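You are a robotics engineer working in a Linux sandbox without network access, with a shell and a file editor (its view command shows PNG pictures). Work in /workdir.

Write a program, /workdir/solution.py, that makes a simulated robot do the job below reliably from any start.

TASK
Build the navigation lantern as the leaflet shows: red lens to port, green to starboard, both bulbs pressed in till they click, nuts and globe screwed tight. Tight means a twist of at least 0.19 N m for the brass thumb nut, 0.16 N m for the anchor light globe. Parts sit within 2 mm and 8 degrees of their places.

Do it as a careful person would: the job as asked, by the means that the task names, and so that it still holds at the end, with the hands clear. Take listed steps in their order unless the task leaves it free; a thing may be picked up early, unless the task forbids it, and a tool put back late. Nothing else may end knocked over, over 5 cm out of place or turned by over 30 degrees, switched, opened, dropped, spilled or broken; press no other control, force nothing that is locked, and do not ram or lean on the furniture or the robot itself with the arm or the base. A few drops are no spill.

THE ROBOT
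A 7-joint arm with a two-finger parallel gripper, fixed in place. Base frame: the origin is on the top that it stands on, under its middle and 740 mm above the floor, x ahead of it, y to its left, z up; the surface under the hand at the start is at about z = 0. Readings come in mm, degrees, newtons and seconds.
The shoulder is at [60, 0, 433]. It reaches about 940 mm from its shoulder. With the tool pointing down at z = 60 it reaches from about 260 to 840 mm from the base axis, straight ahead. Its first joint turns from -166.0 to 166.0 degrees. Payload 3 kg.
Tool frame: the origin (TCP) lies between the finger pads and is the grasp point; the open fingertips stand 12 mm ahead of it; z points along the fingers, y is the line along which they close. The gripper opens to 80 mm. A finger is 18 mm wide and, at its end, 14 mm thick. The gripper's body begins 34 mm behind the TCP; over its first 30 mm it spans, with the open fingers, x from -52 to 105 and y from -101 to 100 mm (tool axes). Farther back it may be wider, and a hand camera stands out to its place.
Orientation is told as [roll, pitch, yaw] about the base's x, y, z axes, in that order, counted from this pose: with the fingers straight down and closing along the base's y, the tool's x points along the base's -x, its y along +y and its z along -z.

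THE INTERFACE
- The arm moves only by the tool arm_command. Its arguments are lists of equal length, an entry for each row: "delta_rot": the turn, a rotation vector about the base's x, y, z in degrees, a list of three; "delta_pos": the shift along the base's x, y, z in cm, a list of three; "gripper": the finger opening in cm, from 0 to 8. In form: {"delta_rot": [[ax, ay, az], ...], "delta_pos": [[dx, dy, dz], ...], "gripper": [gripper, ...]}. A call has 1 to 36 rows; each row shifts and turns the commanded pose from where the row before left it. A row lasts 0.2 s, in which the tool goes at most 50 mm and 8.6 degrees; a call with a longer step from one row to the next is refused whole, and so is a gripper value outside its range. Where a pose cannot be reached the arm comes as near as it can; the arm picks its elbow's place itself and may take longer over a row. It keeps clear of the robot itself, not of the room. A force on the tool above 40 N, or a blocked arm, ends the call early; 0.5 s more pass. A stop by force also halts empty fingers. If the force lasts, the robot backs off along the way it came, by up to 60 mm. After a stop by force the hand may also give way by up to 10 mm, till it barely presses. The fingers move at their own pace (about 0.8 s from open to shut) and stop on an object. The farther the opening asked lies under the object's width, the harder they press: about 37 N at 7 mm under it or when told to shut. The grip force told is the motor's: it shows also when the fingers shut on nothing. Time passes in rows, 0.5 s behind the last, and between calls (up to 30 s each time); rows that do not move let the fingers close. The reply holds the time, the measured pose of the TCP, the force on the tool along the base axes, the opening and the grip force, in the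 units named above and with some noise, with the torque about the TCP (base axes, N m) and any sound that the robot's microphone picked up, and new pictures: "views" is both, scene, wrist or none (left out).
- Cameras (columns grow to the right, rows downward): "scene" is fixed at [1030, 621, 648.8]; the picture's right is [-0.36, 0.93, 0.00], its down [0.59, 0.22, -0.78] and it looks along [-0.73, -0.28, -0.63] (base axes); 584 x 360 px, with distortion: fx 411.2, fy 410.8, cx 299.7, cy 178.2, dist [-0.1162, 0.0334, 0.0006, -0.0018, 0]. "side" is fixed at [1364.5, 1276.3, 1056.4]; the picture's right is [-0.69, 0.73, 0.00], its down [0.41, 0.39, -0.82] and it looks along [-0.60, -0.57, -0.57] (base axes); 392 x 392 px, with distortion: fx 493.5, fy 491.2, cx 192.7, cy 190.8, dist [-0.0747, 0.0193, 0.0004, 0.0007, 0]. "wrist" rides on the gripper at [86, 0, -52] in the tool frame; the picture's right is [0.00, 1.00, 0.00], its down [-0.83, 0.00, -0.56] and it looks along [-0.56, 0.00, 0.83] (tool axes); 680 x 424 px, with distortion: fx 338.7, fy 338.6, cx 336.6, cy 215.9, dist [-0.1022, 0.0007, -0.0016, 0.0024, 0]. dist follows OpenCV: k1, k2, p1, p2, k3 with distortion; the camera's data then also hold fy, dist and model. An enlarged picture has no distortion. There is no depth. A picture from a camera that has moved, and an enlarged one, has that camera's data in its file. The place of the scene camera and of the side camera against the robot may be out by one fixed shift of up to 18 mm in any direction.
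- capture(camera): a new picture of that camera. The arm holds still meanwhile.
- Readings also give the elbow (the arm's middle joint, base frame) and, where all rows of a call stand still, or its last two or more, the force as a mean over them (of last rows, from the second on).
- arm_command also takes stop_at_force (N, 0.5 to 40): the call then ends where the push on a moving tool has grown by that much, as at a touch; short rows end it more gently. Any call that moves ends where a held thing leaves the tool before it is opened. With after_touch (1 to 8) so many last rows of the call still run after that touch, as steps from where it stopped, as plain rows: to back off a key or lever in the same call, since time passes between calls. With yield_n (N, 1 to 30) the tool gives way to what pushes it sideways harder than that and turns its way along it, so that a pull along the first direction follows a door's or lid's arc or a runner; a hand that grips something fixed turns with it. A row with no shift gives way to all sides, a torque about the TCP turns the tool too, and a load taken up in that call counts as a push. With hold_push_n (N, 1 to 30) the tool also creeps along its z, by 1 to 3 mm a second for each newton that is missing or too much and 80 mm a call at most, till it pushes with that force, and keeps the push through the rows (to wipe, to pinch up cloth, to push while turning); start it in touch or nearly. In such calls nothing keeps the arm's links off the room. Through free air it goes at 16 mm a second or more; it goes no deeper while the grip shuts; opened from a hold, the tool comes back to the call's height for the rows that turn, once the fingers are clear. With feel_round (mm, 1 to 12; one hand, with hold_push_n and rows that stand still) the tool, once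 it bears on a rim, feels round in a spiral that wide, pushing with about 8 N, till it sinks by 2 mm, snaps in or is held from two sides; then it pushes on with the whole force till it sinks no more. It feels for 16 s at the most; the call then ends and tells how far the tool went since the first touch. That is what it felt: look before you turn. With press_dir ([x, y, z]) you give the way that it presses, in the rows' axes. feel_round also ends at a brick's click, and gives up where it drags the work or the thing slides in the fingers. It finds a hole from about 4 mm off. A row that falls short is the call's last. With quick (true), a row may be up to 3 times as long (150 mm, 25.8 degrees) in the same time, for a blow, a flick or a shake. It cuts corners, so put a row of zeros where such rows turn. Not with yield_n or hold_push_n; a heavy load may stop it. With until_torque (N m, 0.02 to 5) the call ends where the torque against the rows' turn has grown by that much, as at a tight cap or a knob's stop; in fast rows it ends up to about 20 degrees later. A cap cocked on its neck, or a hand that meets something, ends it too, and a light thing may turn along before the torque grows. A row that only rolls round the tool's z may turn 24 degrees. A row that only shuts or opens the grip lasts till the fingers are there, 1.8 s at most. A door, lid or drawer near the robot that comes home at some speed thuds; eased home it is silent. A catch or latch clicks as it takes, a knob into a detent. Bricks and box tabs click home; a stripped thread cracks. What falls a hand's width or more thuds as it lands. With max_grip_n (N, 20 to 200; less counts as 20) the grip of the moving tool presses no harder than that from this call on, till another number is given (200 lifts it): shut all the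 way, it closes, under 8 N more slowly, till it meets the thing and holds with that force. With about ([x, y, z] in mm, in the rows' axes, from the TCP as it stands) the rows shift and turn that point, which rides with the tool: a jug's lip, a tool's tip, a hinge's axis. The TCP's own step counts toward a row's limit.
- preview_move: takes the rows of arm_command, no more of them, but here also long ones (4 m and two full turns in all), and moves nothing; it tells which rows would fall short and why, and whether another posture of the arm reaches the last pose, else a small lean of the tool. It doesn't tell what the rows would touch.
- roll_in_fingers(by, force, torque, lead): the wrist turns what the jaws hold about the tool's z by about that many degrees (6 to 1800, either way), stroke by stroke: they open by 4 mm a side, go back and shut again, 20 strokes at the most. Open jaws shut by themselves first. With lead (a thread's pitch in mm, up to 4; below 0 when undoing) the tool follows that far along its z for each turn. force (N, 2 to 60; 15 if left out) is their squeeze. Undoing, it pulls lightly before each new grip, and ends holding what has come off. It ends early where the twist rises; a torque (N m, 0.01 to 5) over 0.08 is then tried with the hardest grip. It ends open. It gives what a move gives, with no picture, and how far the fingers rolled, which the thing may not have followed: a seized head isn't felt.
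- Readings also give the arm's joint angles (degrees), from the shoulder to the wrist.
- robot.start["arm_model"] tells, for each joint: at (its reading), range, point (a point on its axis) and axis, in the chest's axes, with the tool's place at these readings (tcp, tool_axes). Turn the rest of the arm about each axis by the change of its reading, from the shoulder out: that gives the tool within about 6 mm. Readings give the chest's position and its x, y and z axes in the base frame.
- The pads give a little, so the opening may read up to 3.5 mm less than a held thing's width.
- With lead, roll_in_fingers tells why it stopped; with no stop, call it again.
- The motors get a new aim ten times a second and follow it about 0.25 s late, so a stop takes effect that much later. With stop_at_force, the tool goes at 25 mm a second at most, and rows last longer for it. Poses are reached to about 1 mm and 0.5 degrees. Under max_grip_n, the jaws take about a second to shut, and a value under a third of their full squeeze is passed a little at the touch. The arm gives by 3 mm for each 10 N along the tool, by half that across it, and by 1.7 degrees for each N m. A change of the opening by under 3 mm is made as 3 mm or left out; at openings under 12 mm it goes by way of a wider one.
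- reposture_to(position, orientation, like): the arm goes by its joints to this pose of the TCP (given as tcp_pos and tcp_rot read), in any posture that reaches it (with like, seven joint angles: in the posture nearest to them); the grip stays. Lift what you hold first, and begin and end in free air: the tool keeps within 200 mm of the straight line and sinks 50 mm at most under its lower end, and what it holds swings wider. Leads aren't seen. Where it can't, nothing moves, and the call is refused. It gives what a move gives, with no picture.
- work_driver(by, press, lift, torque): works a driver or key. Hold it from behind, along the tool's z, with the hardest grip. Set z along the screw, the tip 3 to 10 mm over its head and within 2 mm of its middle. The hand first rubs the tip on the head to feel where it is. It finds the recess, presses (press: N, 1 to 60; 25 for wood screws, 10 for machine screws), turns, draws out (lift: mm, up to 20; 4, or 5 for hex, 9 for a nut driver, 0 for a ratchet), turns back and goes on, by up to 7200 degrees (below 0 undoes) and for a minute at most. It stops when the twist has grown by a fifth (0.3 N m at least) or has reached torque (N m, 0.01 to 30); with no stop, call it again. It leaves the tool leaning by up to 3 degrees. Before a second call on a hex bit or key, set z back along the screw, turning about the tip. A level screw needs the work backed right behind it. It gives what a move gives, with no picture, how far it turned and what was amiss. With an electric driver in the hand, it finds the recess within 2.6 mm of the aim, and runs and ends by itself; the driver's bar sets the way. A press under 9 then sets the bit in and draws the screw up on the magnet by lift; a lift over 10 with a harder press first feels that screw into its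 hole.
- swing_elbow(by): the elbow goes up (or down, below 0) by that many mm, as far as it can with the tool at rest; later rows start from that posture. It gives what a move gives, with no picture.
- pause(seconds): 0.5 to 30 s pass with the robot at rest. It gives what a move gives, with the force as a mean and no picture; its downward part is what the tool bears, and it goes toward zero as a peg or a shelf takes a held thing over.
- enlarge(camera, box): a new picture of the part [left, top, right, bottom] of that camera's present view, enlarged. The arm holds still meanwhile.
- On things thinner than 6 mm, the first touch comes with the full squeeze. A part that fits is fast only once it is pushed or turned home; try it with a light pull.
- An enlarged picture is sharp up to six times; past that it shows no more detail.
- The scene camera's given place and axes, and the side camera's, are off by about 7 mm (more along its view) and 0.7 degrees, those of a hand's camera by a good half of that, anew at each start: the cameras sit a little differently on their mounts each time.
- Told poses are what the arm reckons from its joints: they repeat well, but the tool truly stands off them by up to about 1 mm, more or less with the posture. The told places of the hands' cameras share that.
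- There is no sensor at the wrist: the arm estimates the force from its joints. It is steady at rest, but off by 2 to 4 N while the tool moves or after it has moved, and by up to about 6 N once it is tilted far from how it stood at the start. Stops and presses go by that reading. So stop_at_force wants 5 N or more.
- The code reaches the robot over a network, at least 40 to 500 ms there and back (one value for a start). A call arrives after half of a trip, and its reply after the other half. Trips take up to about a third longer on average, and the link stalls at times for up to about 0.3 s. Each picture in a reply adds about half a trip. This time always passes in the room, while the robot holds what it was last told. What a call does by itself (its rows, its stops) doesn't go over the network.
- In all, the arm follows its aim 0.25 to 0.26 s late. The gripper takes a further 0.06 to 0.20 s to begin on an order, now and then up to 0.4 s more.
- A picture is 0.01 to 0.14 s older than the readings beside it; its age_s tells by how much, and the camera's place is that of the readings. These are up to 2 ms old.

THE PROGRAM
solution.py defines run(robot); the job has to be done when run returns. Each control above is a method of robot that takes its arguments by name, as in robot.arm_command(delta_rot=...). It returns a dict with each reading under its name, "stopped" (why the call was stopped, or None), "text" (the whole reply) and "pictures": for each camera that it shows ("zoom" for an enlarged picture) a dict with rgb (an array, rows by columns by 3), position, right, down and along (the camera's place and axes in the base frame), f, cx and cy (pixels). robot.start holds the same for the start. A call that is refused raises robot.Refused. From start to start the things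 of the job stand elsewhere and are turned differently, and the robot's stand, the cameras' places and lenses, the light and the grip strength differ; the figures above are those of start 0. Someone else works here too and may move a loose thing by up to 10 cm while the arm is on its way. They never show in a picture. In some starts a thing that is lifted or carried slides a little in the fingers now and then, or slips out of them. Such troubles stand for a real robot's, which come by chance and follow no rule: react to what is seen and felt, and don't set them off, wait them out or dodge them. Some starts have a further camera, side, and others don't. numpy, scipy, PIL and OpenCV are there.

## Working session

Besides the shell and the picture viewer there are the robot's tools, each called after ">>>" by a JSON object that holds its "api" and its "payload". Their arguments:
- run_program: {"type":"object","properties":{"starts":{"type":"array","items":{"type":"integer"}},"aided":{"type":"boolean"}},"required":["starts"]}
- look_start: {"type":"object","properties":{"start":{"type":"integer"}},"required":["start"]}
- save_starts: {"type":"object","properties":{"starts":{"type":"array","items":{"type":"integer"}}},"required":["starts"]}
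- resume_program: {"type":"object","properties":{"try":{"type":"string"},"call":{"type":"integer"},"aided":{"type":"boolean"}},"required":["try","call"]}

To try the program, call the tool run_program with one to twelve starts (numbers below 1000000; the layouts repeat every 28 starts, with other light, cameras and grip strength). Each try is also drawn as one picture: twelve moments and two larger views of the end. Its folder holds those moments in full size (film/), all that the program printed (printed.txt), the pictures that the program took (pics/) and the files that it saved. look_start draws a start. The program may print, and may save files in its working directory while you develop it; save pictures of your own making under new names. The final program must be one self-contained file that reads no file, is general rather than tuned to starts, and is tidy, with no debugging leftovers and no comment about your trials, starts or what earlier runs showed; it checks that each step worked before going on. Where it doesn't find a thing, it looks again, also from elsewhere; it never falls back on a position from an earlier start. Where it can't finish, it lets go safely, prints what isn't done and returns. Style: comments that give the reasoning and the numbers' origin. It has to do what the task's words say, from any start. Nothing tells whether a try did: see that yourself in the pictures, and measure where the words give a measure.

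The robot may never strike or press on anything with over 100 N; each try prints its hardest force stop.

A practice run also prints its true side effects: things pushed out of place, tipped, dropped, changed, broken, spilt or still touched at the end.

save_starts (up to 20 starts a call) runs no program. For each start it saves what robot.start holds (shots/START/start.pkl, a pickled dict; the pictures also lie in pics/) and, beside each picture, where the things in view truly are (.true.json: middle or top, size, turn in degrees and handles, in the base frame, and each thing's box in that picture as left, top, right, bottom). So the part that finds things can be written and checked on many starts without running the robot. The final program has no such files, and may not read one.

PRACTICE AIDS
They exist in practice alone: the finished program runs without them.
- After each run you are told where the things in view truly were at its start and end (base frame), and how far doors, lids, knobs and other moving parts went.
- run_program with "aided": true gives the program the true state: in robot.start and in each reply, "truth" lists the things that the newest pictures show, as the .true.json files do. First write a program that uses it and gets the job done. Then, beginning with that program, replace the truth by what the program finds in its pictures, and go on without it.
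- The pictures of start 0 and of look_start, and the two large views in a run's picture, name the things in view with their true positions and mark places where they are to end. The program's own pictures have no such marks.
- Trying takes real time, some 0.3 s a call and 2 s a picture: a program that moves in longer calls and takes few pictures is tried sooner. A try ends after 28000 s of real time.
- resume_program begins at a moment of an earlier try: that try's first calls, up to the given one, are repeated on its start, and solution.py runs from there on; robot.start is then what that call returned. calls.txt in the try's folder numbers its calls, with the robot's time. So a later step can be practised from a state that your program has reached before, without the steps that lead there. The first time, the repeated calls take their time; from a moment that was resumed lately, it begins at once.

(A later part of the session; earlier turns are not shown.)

>>> {"api": "run_program", "payload": {"starts": [90,91,92,93,94,95,96,97]}}

```text
start 90: the program crashed; ended at 358 s after 219 calls; force stops 0; side effects: nl screen0 is still touched; picture: runs/037_start90/film.png
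truly, at the start (base frame, mm): light screen middle [325.0, 392.0, 32.0], turned 31.0 degrees; light screen middle [523.0, 150.0, 32.0], turned -21.0 degrees; red side lens middle [703.0, 415.0, 32.0], turned 64.0 degrees; white stern lens middle [708.0, 326.0, 32.0], turned -73.0 degrees; green side lens middle [626.0, 280.0, 32.0], turned -27.0 degrees; lantern deck middle [195.0, 231.0, 18.0], turned 180.0 degrees; large lantern bulb middle [595.0, 165.0, 21.0], turned 79.0 degrees; small lantern bulb middle [196.0, 432.0, 18.0], turned 129.0 degrees; brass thumb nut middle [241.0, 415.0, 17.0], turned 168.0 degrees; brass thumb nut middle [154.0, 320.0, 17.0], turned -131.0 degrees; brass thumb nut middle [9.0, 399.0, 17.0], turned 51.0 degrees; anchor light globe middle [73.0, 350.0, 37.0], turned 3.0 degrees; lantern leaflet middle [413.0, 8.0, 133.0], turned 177.0 degrees; lantern foot middle [395.0, 280.0, 58.0], turned 180.0 degrees; lantern kit board middle [395.0, 305.0, 9.0], turned 180.0 degrees
truly, at the end (base frame, mm): light screen middle [644.0, 200.0, 73.0], turned 59.0 degrees; light screen middle [424.0, 292.0, 68.0], turned 22.0 degrees; red side lens middle [703.0, 415.0, 32.0], turned 64.0 degrees; white stern lens middle [708.0, 326.0, 32.0], turned -73.0 degrees; green side lens middle [626.0, 280.0, 32.0], turned -27.0 degrees; lantern deck middle [195.0, 231.0, 18.0], turned 180.0 degrees; large lantern bulb middle [395.0, 280.0, 65.0], turned 85.0 degrees; small lantern bulb middle [194.0, 431.0, 18.0], turned -143.0 degrees; brass thumb nut middle [241.0, 415.0, 17.0], turned 168.0 degrees; brass thumb nut middle [154.0, 320.0, 17.0], turned -131.0 degrees; brass thumb nut middle [9.0, 399.0, 17.0], turned 51.0 degrees; anchor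 light globe middle [73.0, 350.0, 37.0], turned 3.0 degrees; lantern foot middle [395.0, 280.0, 58.0], turned 180.0 degrees; lantern kit board middle [395.0, 305.0, 9.0], turned 180.0 degrees; lantern leaflet middle [413.0, 8.0, 133.0], turned 177.0 degrees; white washing basket middle [948.0, 320.0, 30.0], turned -90.0 degrees
DROPPED screen [5.0,35.0,193.0]
Trouble: the screen has left the fingers
Traceback (most recent call last):
  File "solution.py", line 2641, in run
    dev_run(robot, stop=99)
    ~~~~~~~^^^^^^^^^^^^^^^^
  File "solution.py", line 2607, in dev_run
    if not job.attempt(*steps[k][1:]): print('NOT DONE',k,steps[k][0]); break
           ~~~~~~~~~~~^^^^^^^^^^^^^^^
  File "solution.py", line 2241, in attempt
    action(*arguments)
    ~~~~~~^^^^^^^^^^^^
  File "solution.py", line 2309, in slot_in
    plan = self.fetch(kind, self.foot @ seat[None])
  File "solution.py", line 2126, in fetch
    plan = self.bring(planner, self.take(part, planner, plan))
  File "solution.py", line 2540, in <lambda>
    old=getattr(cls,name); setattr(cls,name,lambda self,*a,**k: f(old,self,*a,**k))
                                                                ~^^^^^^^^^^^^^^^^^
  File "solution.py", line 2626, in _
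    plan=old(b,planner,plan); key=len(b.mounted); rng=DROP['rng']; arm=b.arm
  File "solution.py", line 2040, in bring
    self.inspect()
    ~~~~~~~~~~~~^^
  File "solution.py", line 2540, in <lambda>
    old=getattr(cls,name); setattr(cls,name,lambda self,*a,**k: f(old,self,*a,**k))
                                                                ~^^^^^^^^^^^^^^^^^
  File "solution.py", line 2562, in _
    T=b.gripped; FITS.clear(); s=old(b); b.robot.say('inhand',b.held.kind.name,FITS[0],np.round(untwist(b.held.T@inv(T)),1),'w',b.arm.width,'' if T is b.gripped else 'SLID')
                                 ~~~^^^
  File "solution.py", line 2016, in inspect
    for start in [self.gripped] + starts * (support < 0.8)]
                                  ~~~~~~~^~~~~~~~~~~~~~~~~
TypeError: can't multiply sequence by non-int of type 'numpy.bool'

start 91: the program crashed; ended at 225 s after 109 calls; force stops 0; side effects: nl bulb is still touched; picture: runs/037_start91/film.png
truly, at the start (base frame, mm): light screen middle [406.0, 133.0, 32.0], turned -171.0 degrees; light screen middle [669.0, 178.0, 32.0], turned -103.0 degrees; red side lens middle [754.0, 285.0, 32.0], turned -143.0 degrees; white stern lens middle [523.0, 428.0, 23.0], turned 143.0 degrees; green side lens middle [489.0, 331.0, 28.0], turned -130.0 degrees; lantern deck middle [399.0, -123.0, 18.0], turned -135.0 degrees; large lantern bulb middle [638.0, 116.0, 21.0], turned -133.0 degrees; small lantern bulb middle [353.0, -41.0, 18.0], turned 89.0 degrees; brass thumb nut middle [267.0, 44.0, 17.0], turned 178.0 degrees; brass thumb nut middle [331.0, 10.0, 17.0], turned 21.0 degrees; brass thumb nut middle [240.0, -57.0, 17.0], turned -135.0 degrees; anchor light globe middle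 [208.0, -153.0, 37.0], turned -117.0 degrees; lantern leaflet middle [706.0, -131.0, 133.0], turned -133.0 degrees; lantern foot middle [506.0, 53.0, 58.0], turned -135.0 degrees; lantern kit board middle [488.0, 71.0, 9.0], turned -135.0 degrees
truly, at the end (base frame, mm): light screen middle [406.0, 133.0, 32.0], turned -171.0 degrees; light screen middle [669.0, 178.0, 32.0], turned -103.0 degrees; red side lens middle [754.0, 285.0, 32.0], turned -143.0 degrees; white stern lens middle [523.0, 428.0, 23.0], turned 143.0 degrees; green side lens middle [489.0, 331.0, 28.0], turned -130.0 degrees; lantern deck middle [399.0, -123.0, 18.0], turned -135.0 degrees; large lantern bulb middle [452.0, 12.0, 92.0], turned -106.0 degrees; small lantern bulb middle [353.0, -41.0, 18.0], turned 89.0 degrees; brass thumb nut middle [267.0, 44.0, 17.0], turned 178.0 degrees; brass thumb nut middle [331.0, 10.0, 17.0], turned 21.0 degrees; brass thumb nut middle [240.0, -57.0, 17.0], turned -135.0 degrees; anchor light globe middle [208.0, -153.0, 37.0], turned -117.0 degrees; lantern foot middle [506.0, 53.0, 58.0], turned -135.0 degrees; lantern kit board middle [488.0, 71.0, 9.0], turned -135.0 degrees; lantern leaflet middle [706.0, -131.0, 133.0], turned -133.0 degrees
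DROPPED large bulb [20.0,-27.0,158.0]
Trouble: the large bulb has left the fingers
Traceback (most recent call last):
  File "solution.py", line 2641, in run
    dev_run(robot, stop=99)
    ~~~~~~~^^^^^^^^^^^^^^^^
  File "solution.py", line 2607, in dev_run
    if not job.attempt(*steps[k][1:]): print('NOT DONE',k,steps[k][0]); break
           ~~~~~~~~~~~^^^^^^^^^^^^^^^
  File "solution.py", line 2241, in attempt
    action(*arguments)
    ~~~~~~^^^^^^^^^^^^
  File "solution.py", line 2335, in press_in
    plan = self.fetch(kind, self.foot @ any_way_round(seat))
  File "solution.py", line 2126, in fetch
    plan = self.bring(planner, self.take(part, planner, plan))
  File "solution.py", line 2540, in <lambda>
    old=getattr(cls,name); setattr(cls,name,lambda self,*a,**k: f(old,self,*a,**k))
                                                                ~^^^^^^^^^^^^^^^^^
  File "solution.py", line 2626, in _
    plan=old(b,planner,plan); key=len(b.mounted); rng=DROP['rng']; arm=b.arm
  File "solution.py", line 2040, in bring
    self.inspect()
    ~~~~~~~~~~~~^^
  File "solution.py", line 2540, in <lambda>
    old=getattr(cls,name); setattr(cls,name,lambda self,*a,**k: f(old,self,*a,**k))
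                                                                ~^^^^^^^^^^^^^^^^^
  File "solution.py", line 2562, in _
    T=b.gripped; FITS.clear(); s=old(b); b.robot.say('inhand',b.held.kind.name,FITS[0],np.round(untwist(b.held.T@inv(T)),1),'w',b.arm.width,'' if T is b.gripped else 'SLID')
                                 ~~~^^^
  File "solution.py", line 2016, in inspect
    for start in [self.gripped] + starts * (support < 0.8)]
                                  ~~~~~~~^~~~~~~~~~~~~~~~~
TypeError: can't multiply sequence by non-int of type 'numpy.bool'

start 92: the program crashed; ended at 353 s after 206 calls; force stops 0; side effects: nl screen1 is still touched; picture: runs/037_start92/film.png
truly, at the start (base frame, mm): light screen middle [428.0, 465.0, 32.0], turned -134.0 degrees; light screen middle [591.0, 339.0, 32.0], turned 165.0 degrees; red side lens middle [704.0, 450.0, 32.0], turned 31.0 degrees; white stern lens middle [705.0, 321.0, 32.0], turned -179.0 degrees; green side lens middle [672.0, 205.0, 32.0], turned 180.0 degrees; lantern deck middle [195.0, 231.0, 18.0], turned 180.0 degrees; large lantern bulb middle [597.0, 230.0, 21.0], turned -151.0 degrees; small lantern bulb middle [73.0, 264.0, 18.0], turned 95.0 degrees; brass thumb nut middle [193.0, 378.0, 17.0], turned -154.0 degrees; brass thumb nut middle [223.0, 432.0, 17.0], turned 180.0 degrees; brass thumb nut middle [11.0, 284.0, 17.0], turned -134.0 degrees; anchor light globe middle [0.0, 354.0, 37.0], turned 133.0 degrees; lantern leaflet middle [441.0, 14.0, 133.0], turned 179.0 degrees; lantern foot middle [395.0, 280.0, 58.0], turned 180.0 degrees; lantern kit board middle [395.0, 305.0, 9.0], turned 180.0 degrees
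truly, at the end (base frame, mm): light screen middle [424.0, 292.0, 68.0], turned 22.0 degrees; light screen middle [634.0, 360.0, 74.0], turned 99.0 degrees; red side lens middle [704.0, 450.0, 32.0], turned 31.0 degrees; white stern lens middle [705.0, 321.0, 32.0], turned -179.0 degrees; green side lens middle [672.0, 205.0, 32.0], turned 180.0 degrees; lantern deck middle [195.0, 231.0, 18.0], turned 180.0 degrees; large lantern bulb middle [395.0, 280.0, 65.0], turned 71.0 degrees; small lantern bulb middle [71.0, 264.0, 18.0], turned -175.0 degrees; brass thumb nut middle [193.0, 378.0, 17.0], turned -154.0 degrees; brass thumb nut middle [223.0, 432.0, 17.0], turned 180.0 degrees; brass thumb nut middle [11.0, 284.0, 17.0], turned -134.0 degrees; anchor light globe middle [0.0, 354.0, 37.0], turned 133.0 degrees; lantern kit board middle [395.0, 305.0, 9.0], turned 180.0 degrees; lantern foot middle [395.0, 280.0, 58.0], turned 180.0 degrees; white washing basket middle [948.0, 320.0, 30.0], turned -90.0 degrees; teal crew t-shirt middle [956.0, 328.0, 34.0], its own corners (two of the hem, then the upper outer ends) [[845.0, 362.0, 11.0], [951.0, 270.0, 6.0], [964.0, 285.0, 18.0], [917.0, 402.0, 5.0]], the middle of its top edge [1019.0, 299.0, 9.0], 19% lying open
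DROPPED screen [6.0,-34.0,192.0]
Trouble: the screen has left the fingers
Traceback (most recent call last):
  File "solution.py", line 2641, in run
    dev_run(robot, stop=99)
    ~~~~~~~^^^^^^^^^^^^^^^^
  File "solution.py", line 2607, in dev_run
    if not job.attempt(*steps[k][1:]): print('NOT DONE',k,steps[k][0]); break
           ~~~~~~~~~~~^^^^^^^^^^^^^^^
  File "solution.py", line 2241, in attempt
    action(*arguments)
    ~~~~~~^^^^^^^^^^^^
  File "solution.py", line 2309, in slot_in
    plan = self.fetch(kind, self.foot @ seat[None])
  File "solution.py", line 2126, in fetch
    plan = self.bring(planner, self.take(part, planner, plan))
  File "solution.py", line 2540, in <lambda>
    old=getattr(cls,name); setattr(cls,name,lambda self,*a,**k: f(old,self,*a,**k))
                                                                ~^^^^^^^^^^^^^^^^^
  File "solution.py", line 2626, in _
    plan=old(b,planner,plan); key=len(b.mounted); rng=DROP['rng']; arm=b.arm
  File "solution.py", line 2040, in bring
    self.inspect()
    ~~~~~~~~~~~~^^
  File "solution.py", line 2540, in <lambda>
    old=getattr(cls,name); setattr(cls,name,lambda self,*a,**k: f(old,self,*a,**k))
                                                                ~^^^^^^^^^^^^^^^^^
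  File "solution.py", line 2562, in _
    T=b.gripped; FITS.clear(); s=old(b); b.robot.say('inhand',b.held.kind.name,FITS[0],np.round(untwist(b.held.T@inv(T)),1),'w',b.arm.width,'' if T is b.gripped else 'SLID')
                                 ~~~^^^
  File "solution.py", line 2016, in inspect
    for start in [self.gripped] + starts * (support < 0.8)]
                                  ~~~~~~~^~~~~~~~~~~~~~~~~
TypeError: can't multiply sequence by non-int of type 'numpy.bool'

start 93: the program crashed; ended at 268 s after 156 calls; force stops 0; side effects: nl screen0 is still touched; picture: runs/037_start93/film.png
truly, at the start (base frame, mm): light screen middle [627.0, 517.0, 6.0], turned -25.0 degrees; light screen middle [399.0, 146.0, 32.0], turned 150.0 degrees; red side lens middle [667.0, 440.0, 32.0], turned -8.0 degrees; white stern lens middle [749.0, 300.0, 32.0], turned -104.0 degrees; green side lens middle [746.0, 229.0, 32.0], turned 7.0 degrees; lantern deck middle [195.0, 231.0, 18.0], turned 180.0 degrees; large lantern bulb middle [536.0, 348.0, 21.0], turned 143.0 degrees; small lantern bulb middle [248.0, 351.0, 18.0], turned 77.0 degrees; brass thumb nut middle [251.0, 449.0, 17.0], turned 156.0 degrees; brass thumb nut middle [81.0, 434.0, 17.0], turned 164.0 degrees; brass thumb nut middle [138.0, 409.0, 17.0], turned -147.0 degrees; anchor light globe middle [54.0, 343.0, 37.0], turned -144.0 degrees; lantern leaflet middle [390.0, 15.0, 133.0], turned -179.0 degrees; lantern foot middle [395.0, 280.0, 58.0], turned 180.0 degrees; lantern kit board middle [395.0, 305.0, 9.0], turned 180.0 degrees
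truly, at the end (base frame, mm): light screen middle [635.0, 349.0, 44.0], turned -60.0 degrees; light screen middle [424.0, 292.0, 68.0], turned 22.0 degrees; red side lens middle [667.0, 440.0, 32.0], turned -8.0 degrees; white stern lens middle [749.0, 300.0, 32.0], turned -104.0 degrees; green side lens middle [747.0, 229.0, 32.0], turned 7.0 degrees; lantern deck middle [195.0, 231.0, 18.0], turned 180.0 degrees; large lantern bulb middle [395.0, 280.0, 65.0], turned 74.0 degrees; small lantern bulb middle [250.0, 351.0, 18.0], turned -12.0 degrees; brass thumb nut middle [251.0, 449.0, 17.0], turned 156.0 degrees; brass thumb nut middle [81.0, 434.0, 17.0], turned 164.0 degrees; brass thumb nut middle [138.0, 409.0, 17.0], turned -147.0 degrees; anchor light globe middle [54.0, 343.0, 37.0], turned -144.0 degrees; lantern kit board middle [395.0, 305.0, 9.0], turned 180.0 degrees; lantern foot middle [395.0, 280.0, 58.0], turned 180.0 degrees; white washing basket middle [948.0, 320.0, 30.0], turned -90.0 degrees; teal crew t-shirt middle [956.0, 328.0, 34.0], its own corners (two of the hem, then the upper outer ends) [[845.0, 362.0, 11.0], [951.0, 270.0, 6.0], [964.0, 285.0, 18.0], [917.0, 402.0, 5.0]], the middle of its top edge [1019.0, 299.0, 9.0], 19% lying open
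Trouble: the large bulb is no longer as it was seen
Traceback (most recent call last):
  File "solution.py", line 2641, in run
    dev_run(robot, stop=99)
    ~~~~~~~^^^^^^^^^^^^^^^^
  File "solution.py", line 2607, in dev_run
    if not job.attempt(*steps[k][1:]): print('NOT DONE',k,steps[k][0]); break
           ~~~~~~~~~~~^^^^^^^^^^^^^^^
  File "solution.py", line 2241, in attempt
    action(*arguments)
    ~~~~~~^^^^^^^^^^^^
  File "solution.py", line 2309, in slot_in
    plan = self.fetch(kind, self.foot @ seat[None])
  File "solution.py", line 2126, in fetch
    plan = self.bring(planner, self.take(part, planner, plan))
  File "solution.py", line 2540, in <lambda>
    old=getattr(cls,name); setattr(cls,name,lambda self,*a,**k: f(old,self,*a,**k))
                                                                ~^^^^^^^^^^^^^^^^^
  File "solution.py", line 2626, in _
    plan=old(b,planner,plan); key=len(b.mounted); rng=DROP['rng']; arm=b.arm
  File "solution.py", line 2049, in bring
    self.inspect()
    ~~~~~~~~~~~~^^
  File "solution.py", line 2540, in <lambda>
    old=getattr(cls,name); setattr(cls,name,lambda self,*a,**k: f(old,self,*a,**k))
                                                                ~^^^^^^^^^^^^^^^^^
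  File "solution.py", line 2562, in _
    T=b.gripped; FITS.clear(); s=old(b); b.robot.say('inhand',b.held.kind.name,FITS[0],np.round(untwist(b.held.T@inv(T)),1),'w',b.arm.width,'' if T is b.gripped else 'SLID')
                                 ~~~^^^
  File "solution.py", line 2016, in inspect
    for start in [self.gripped] + starts * (support < 0.8)]
                                  ~~~~~~~^~~~~~~~~~~~~~~~~
TypeError: can't multiply sequence by non-int of type 'numpy.bool'

start 94: the program crashed; ended at 636 s after 360 calls; force stops 0; side effects: nl deck is still touched; picture: runs/037_start94/film.png
truly, at the start (base frame, mm): light screen middle [193.0, -718.0, 32.0], turned 54.0 degrees; light screen middle [16.0, -649.0, 32.0], turned 53.0 degrees; red side lens middle [324.0, -716.0, 32.0], turned 70.0 degrees; white stern lens middle [364.0, -601.0, 32.0], turned -108.0 degrees; green side lens middle [228.0, -768.0, 32.0], turned 80.0 degrees; lantern deck middle [-123.0, -398.0, 18.0], turned 135.0 degrees; large lantern bulb middle [77.0, -709.0, 21.0], turned -65.0 degrees; small lantern bulb middle [-9.0, -322.0, 18.0], turned 101.0 degrees; brass thumb nut middle [48.0, -338.0, 17.0], turned 37.0 degrees; brass thumb nut middle [91.0, -296.0, 17.0], turned 132.0 degrees; brass thumb nut middle [-168.0, -249.0, 17.0], turned 78.0 degrees; anchor light globe middle [-117.0, -180.0, 37.0], turned 156.0 degrees; lantern leaflet middle [-158.0, -676.0, 133.0], turned 134.0 degrees; lantern foot middle [53.0, -506.0, 58.0], turned 135.0 degrees; lantern kit board middle [71.0, -488.0, 9.0], turned 135.0 degrees
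truly, at the end (base frame, mm): light screen middle [82.0, -518.0, 68.0], turned -23.0 degrees; light screen middle [41.0, -476.0, 68.0], turned 113.0 degrees; red side lens middle [59.0, -538.0, 68.0], turned -79.0 degrees; white stern lens middle [74.0, -485.0, 68.0], turned 45.0 degrees; green side lens middle [21.0, -500.0, 68.0], turned 169.0 degrees; lantern deck middle [47.0, -512.0, 100.0], turned 135.0 degrees; large lantern bulb middle [53.0, -506.0, 65.0], turned 133.0 degrees; small lantern bulb middle [-11.0, -322.0, 18.0], turned -170.0 degrees; brass thumb nut middle [48.0, -338.0, 17.0], turned 37.0 degrees; brass thumb nut middle [91.0, -296.0, 17.0], turned 132.0 degrees; brass thumb nut middle [-168.0, -249.0, 17.0], turned 78.0 degrees; anchor light globe middle [-117.0, -180.0, 37.0], turned 156.0 degrees; lantern foot middle [53.0, -506.0, 58.0], turned 135.0 degrees; lantern kit board middle [71.0, -488.0, 9.0], turned 135.0 degrees; lantern leaflet middle [-158.0, -676.0, 133.0], turned 134.0 degrees
DROPPED red lens [22.0,60.0,161.0]
Trouble: the red lens has left the fingers
SEARCH red lens calls 204-213 47s ('[17.9,55.6,41.8]', '[0.1,0.0,10.0]')
Traceback (most recent call last):
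  File "solution.py", line 2641, in run
    dev_run(robot, stop=99)
    ~~~~~~~^^^^^^^^^^^^^^^^
  File "solution.py", line 2607, in dev_run
    if not job.attempt(*steps[k][1:]): print('NOT DONE',k,steps[k][0]); break
           ~~~~~~~~~~~^^^^^^^^^^^^^^^
  File "solution.py", line 2241, in attempt
    action(*arguments)
    ~~~~~~^^^^^^^^^^^^
  File "solution.py", line 2310, in slot_in
    self.put_in(plan, entry, 1.8)
    ~~~~~~~~~~~^^^^^^^^^^^^^^^^^^
  File "solution.py", line 2540, in <lambda>
    old=getattr(cls,name); setattr(cls,name,lambda self,*a,**k: f(old,self,*a,**k))
                                                                ~^^^^^^^^^^^^^^^^^
  File "solution.py", line 2569, in _
    n=b.robot.n; T=old(b,*a,**k); b.robot.say('put_in',b.held.kind.name,'height %.1f'%(b.arm.tool-T)[2,3],'calls',b.robot.n-n); return T
                   ~~~^^^^^^^^^^
  File "solution.py", line 2178, in put_in
    self.inspect()
    ~~~~~~~~~~~~^^
  File "solution.py", line 2540, in <lambda>
    old=getattr(cls,name); setattr(cls,name,lambda self,*a,**k: f(old,self,*a,**k))
                                                                ~^^^^^^^^^^^^^^^^^
  File "solution.py", line 2562, in _
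    T=b.gripped; FITS.clear(); s=old(b); b.robot.say('inhand',b.held.kind.name,FITS[0],np.round(untwist(b.held.T@inv(T)),1),'w',b.arm.width,'' if T is b.gripped else 'SLID')
                                 ~~~^^^
  File "solution.py", line 2016, in inspect
    for start in [self.gripped] + starts * (support < 0.8)]
                                  ~~~~~~~^~~~~~~~~~~~~~~~~
TypeError: can't multiply sequence by non-int of type 'numpy.bool'

start 95: the program crashed; ended at 838 s after 521 calls; force stops 0; side effects: none; picture: runs/037_start95/film.png
truly, at the start (base frame, mm): light screen middle [396.0, 421.0, 32.0], turned -26.0 degrees; light screen middle [601.0, 323.0, 32.0], turned -154.0 degrees; red side lens middle [759.0, 427.0, 32.0], turned -124.0 degrees; white stern lens middle [659.0, 415.0, 32.0], turned -22.0 degrees; green side lens middle [565.0, 424.0, 32.0], turned 154.0 degrees; lantern deck middle [195.0, 231.0, 18.0], turned 180.0 degrees; large lantern bulb middle [600.0, 183.0, 21.0], turned 65.0 degrees; small lantern bulb middle [67.0, 440.0, 18.0], turned -42.0 degrees; brass thumb nut middle [245.0, 456.0, 17.0], turned 127.0 degrees; brass thumb nut middle [177.0, 427.0, 17.0], turned 166.0 degrees; brass thumb nut middle [10.0, 373.0, 17.0], turned -91.0 degrees; anchor light globe middle [18.0, 306.0, 37.0], turned 117.0 degrees; lantern kit board middle [395.0, 305.0, 9.0], turned 180.0 degrees; lantern foot middle [395.0, 280.0, 58.0], turned 180.0 degrees
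truly, at the end (base frame, mm): light screen middle [424.0, 292.0, 68.0], turned 22.0 degrees; light screen middle [366.0, 292.0, 68.0], turned 157.0 degrees; red side lens middle [423.0, 262.0, 68.0], turned -34.0 degrees; white stern lens middle [395.0, 309.0, 68.0], turned 90.0 degrees; green side lens middle [368.0, 262.0, 68.0], turned -146.0 degrees; lantern deck middle [395.0, 271.0, 100.0], turned -180.0 degrees; large lantern bulb middle [395.0, 280.0, 65.0], turned -14.0 degrees; small lantern bulb middle [66.0, 438.0, 18.0], turned -131.0 degrees; brass thumb nut middle [395.0, 223.0, 105.0], turned -16.0 degrees; brass thumb nut middle [438.0, 318.0, 33.0], turned -170.0 degrees; brass thumb nut middle [448.0, 302.0, 104.0], turned -30.0 degrees; anchor light globe middle [18.0, 306.0, 37.0], turned 117.0 degrees; lantern foot middle [395.0, 280.0, 58.0], turned 180.0 degrees; lantern kit board middle [395.0, 305.0, 9.0], turned 180.0 degrees; lantern leaflet middle [414.0, 16.0, 133.0], turned 179.0 degrees; instrument board middle [565.0, 500.0, -211.0], turned 180.0 degrees
truly, parts that move: blue mailer left front ear turns from 90 (shut) to 0 (open) degrees: -0 at the start, -0 to -0 on the way, -0 at the end; blue mailer front wall turns from 90 (shut) to 0 (open) degrees: 0 at the start, 0 to 0 on the way, 0 at the end; blue mailer right front ear turns from 90 (shut) to 0 (open) degrees: -0 at the start, -0 to -0 on the way, -0 at the end
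Trouble: the fingers did not shut on the large bulb
DROPPED nut [-44.0,30.0,161.0]
Trouble: the nut has left the fingers
Trouble: the hand can't get at the nut
Trouble: the hand can't get at the nut
Trouble: the hand can't get at the nut
Trouble: the hand can't get at the nut
Trouble: the hand can't get at the nut
Trouble: the hand can't get at the nut
Trouble: the hand can't get at the nut
practice time limit

start 96: the program crashed; ended at 631 s after 330 calls; force stops 0; side effects: nl red is still touched; picture: runs/037_start96/film.png
truly, at the start (base frame, mm): light screen middle [392.0, 416.0, 32.0], turned -66.0 degrees; light screen middle [425.0, 173.0, 32.0], turned -179.0 degrees; red side lens middle [645.0, 382.0, 32.0], turned -142.0 degrees; white stern lens middle [751.0, 316.0, 32.0], turned -168.0 degrees; green side lens middle [636.0, 232.0, 32.0], turned -11.0 degrees; lantern deck middle [195.0, 231.0, 18.0], turned 180.0 degrees; large lantern bulb middle [477.0, 158.0, 21.0], turned 101.0 degrees; small lantern bulb middle [173.0, 432.0, 18.0], turned -88.0 degrees; brass thumb nut middle [203.0, 340.0, 17.0], turned 136.0 degrees; brass thumb nut middle [287.0, 449.0, 17.0], turned 98.0 degrees; brass thumb nut middle [46.0, 397.0, 17.0], turned 76.0 degrees; anchor light globe middle [26.0, 290.0, 37.0], turned 174.0 degrees; lantern foot middle [395.0, 280.0, 58.0], turned 180.0 degrees; lantern kit board middle [395.0, 305.0, 9.0], turned 180.0 degrees
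truly, at the end (base frame, mm): light screen middle [424.0, 292.0, 68.0], turned 23.0 degrees; light screen middle [366.0, 292.0, 68.0], turned 158.0 degrees; red side lens middle [125.0, 359.0, 76.0], turned 170.0 degrees; white stern lens middle [751.0, 316.0, 32.0], turned -168.0 degrees; green side lens middle [637.0, 232.0, 32.0], turned -11.0 degrees; lantern deck middle [195.0, 231.0, 18.0], turned 180.0 degrees; large lantern bulb middle [395.0, 280.0, 65.0], turned 155.0 degrees; small lantern bulb middle [172.0, 432.0, 18.0], turned -178.0 degrees; brass thumb nut middle [203.0, 340.0, 17.0], turned 136.0 degrees; brass thumb nut middle [287.0, 449.0, 17.0], turned 98.0 degrees; brass thumb nut middle [46.0, 397.0, 17.0], turned 76.0 degrees; anchor light globe middle [26.0, 290.0, 37.0], turned 174.0 degrees; lantern kit board middle [395.0, 305.0, 9.0], turned 180.0 degrees; lantern foot middle [395.0, 280.0, 58.0], turned 180.0 degrees; blue mailer right front ear middle [98.0, 629.0, -214.0], turned to -0.0 degrees (shut 90.0, open 0.0); blue mailer front wall middle [225.0, 630.0, -214.0], turned to 0.0 degrees (shut 90.0, open 0.0)
truly, parts that move: blue mailer left front ear turns from 90 (shut) to 0 (open) degrees: -0 at the start, -0 to -0 on the way, -0 at the end; blue mailer front wall turns from 90 (shut) to 0 (open) degrees: 0 at the start, 0 to 0 on the way, 0 at the end; blue mailer right front ear turns from 90 (shut) to 0 (open) degrees: -0 at the start, -0 to -0 on the way, -0 at the end
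DROPPED screen [28.0,31.0,193.0]
Trouble: the screen has left the fingers
DROPPED red lens [41.0,4.0,162.0]
Trouble: the red lens has left the fingers
Trouble: the red lens met something above the board
Traceback (most recent call last):
  File "solution.py", line 2641, in run
    dev_run(robot, stop=99)
    ~~~~~~~^^^^^^^^^^^^^^^^
  File "solution.py", line 2607, in dev_run
    if not job.attempt(*steps[k][1:]): print('NOT DONE',k,steps[k][0]); break
           ~~~~~~~~~~~^^^^^^^^^^^^^^^
  File "solution.py", line 2241, in attempt
    action(*arguments)
    ~~~~~~^^^^^^^^^^^^
  File "solution.py", line 2309, in slot_in
    plan = self.fetch(kind, self.foot @ seat[None])
  File "solution.py", line 2126, in fetch
    plan = self.bring(planner, self.take(part, planner, plan))
  File "solution.py", line 2540, in <lambda>
    old=getattr(cls,name); setattr(cls,name,lambda self,*a,**k: f(old,self,*a,**k))
                                                                ~^^^^^^^^^^^^^^^^^
  File "solution.py", line 2626, in _
    plan=old(b,planner,plan); key=len(b.mounted); rng=DROP['rng']; arm=b.arm
  File "solution.py", line 2040, in bring
    self.inspect()
    ~~~~~~~~~~~~^^
  File "solution.py", line 2540, in <lambda>
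    old=getattr(cls,name); setattr(cls,name,lambda self,*a,**k: f(old,self,*a,**k))
                                                                ~^^^^^^^^^^^^^^^^^
  File "solution.py", line 2562, in _
    T=b.gripped; FITS.clear(); s=old(b); b.robot.say('inhand',b.held.kind.name,FITS[0],np.round(untwist(b.held.T@inv(T)),1),'w',b.arm.width,'' if T is b.gripped else 'SLID')
                                 ~~~^^^
  File "solution.py", line 2016, in inspect
    for start in [self.gripped] + starts * (support < 0.8)]
                                  ~~~~~~~^~~~~~~~~~~~~~~~~
TypeError: can't multiply sequence by non-int of type 'numpy.bool'

start 97: the program crashed; ended at 78 s after 35 calls; force stops 0; side effects: nl bulb is still touched; picture: runs/037_start97/film.png
truly, at the start (base frame, mm): light screen middle [739.0, 230.0, 32.0], turned -45.0 degrees; light screen middle [559.0, 197.0, 32.0], turned -94.0 degrees; red side lens middle [631.0, 320.0, 32.0], turned -90.0 degrees; white stern lens middle [614.0, 428.0, 32.0], turned -28.0 degrees; green side lens middle [715.0, 198.0, 32.0], turned -132.0 degrees; lantern deck middle [399.0, -123.0, 18.0], turned -135.0 degrees; large lantern bulb middle [586.0, 157.0, 21.0], turned 32.0 degrees; small lantern bulb middle [332.0, -226.0, 28.0], turned -135.0 degrees; brass thumb nut middle [180.0, -59.0, 17.0], turned -153.0 degrees; brass thumb nut middle [284.0, 49.0, 17.0], turned 78.0 degrees; brass thumb nut middle [262.0, -52.0, 17.0], turned -170.0 degrees; anchor light globe middle [228.0, -149.0, 37.0], turned 28.0 degrees; lantern foot middle [506.0, 53.0, 58.0], turned -135.0 degrees; lantern leaflet middle [667.0, -152.0, 133.0], turned -135.0 degrees; lantern kit board middle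 [488.0, 71.0, 9.0], turned -135.0 degrees
truly, at the end (base frame, mm): light screen middle [739.0, 230.0, 32.0], turned -45.0 degrees; light screen middle [559.0, 197.0, 32.0], turned -94.0 degrees; red side lens middle [631.0, 320.0, 32.0], turned -90.0 degrees; white stern lens middle [614.0, 428.0, 32.0], turned -28.0 degrees; green side lens middle [715.0, 198.0, 32.0], turned -132.0 degrees; lantern deck middle [399.0, -123.0, 18.0], turned -135.0 degrees; large lantern bulb middle [587.0, 157.0, 81.0], turned -57.0 degrees; small lantern bulb middle [332.0, -226.0, 28.0], turned -135.0 degrees; brass thumb nut middle [180.0, -59.0, 17.0], turned -153.0 degrees; brass thumb nut middle [284.0, 49.0, 17.0], turned 78.0 degrees; brass thumb nut middle [262.0, -52.0, 17.0], turned -170.0 degrees; anchor light globe middle [228.0, -149.0, 37.0], turned 28.0 degrees; lantern foot middle [506.0, 53.0, 58.0], turned -135.0 degrees; lantern kit board middle [488.0, 71.0, 9.0], turned -135.0 degrees; lantern leaflet middle [667.0, -152.0, 133.0], turned -135.0 degrees; white washing basket middle [868.0, 473.0, 30.0], turned -45.0 degrees
Traceback (most recent call last):
  File "solution.py", line 2641, in run
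    dev_run(robot, stop=99)
    ~~~~~~~^^^^^^^^^^^^^^^^
  File "solution.py", line 2607, in dev_run
    if not job.attempt(*steps[k][1:]): print('NOT DONE',k,steps[k][0]); break
           ~~~~~~~~~~~^^^^^^^^^^^^^^^
  File "solution.py", line 2241, in attempt
    action(*arguments)
    ~~~~~~^^^^^^^^^^^^
  File "solution.py", line 2335, in press_in
    plan = self.fetch(kind, self.foot @ any_way_round(seat))
  File "solution.py", line 2126, in fetch
    plan = self.bring(planner, self.take(part, planner, plan))
  File "solution.py", line 2540, in <lambda>
    old=getattr(cls,name); setattr(cls,name,lambda self,*a,**k: f(old,self,*a,**k))
                                                                ~^^^^^^^^^^^^^^^^^
  File "solution.py", line 2626, in _
    plan=old(b,planner,plan); key=len(b.mounted); rng=DROP['rng']; arm=b.arm
  File "solution.py", line 2040, in bring
    self.inspect()
    ~~~~~~~~~~~~^^
  File "solution.py", line 2540, in <lambda>
    old=getattr(cls,name); setattr(cls,name,lambda self,*a,**k: f(old,self,*a,**k))
                                                                ~^^^^^^^^^^^^^^^^^
  File "solution.py", line 2562, in _
    T=b.gripped; FITS.clear(); s=old(b); b.robot.say('inhand',b.held.kind.name,FITS[0],np.round(untwist(b.held.T@inv(T)),1),'w',b.arm.width,'' if T is b.gripped else 'SLID')
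                                 ~~~^^^
  File "solution.py", line 2016, in inspect
    for start in [self.gripped] + starts * (support < 0.8)]
                                  ~~~~~~~^~~~~~~~~~~~~~~~~
TypeError: can't multiply sequence by non-int of type 'numpy.bool'
```

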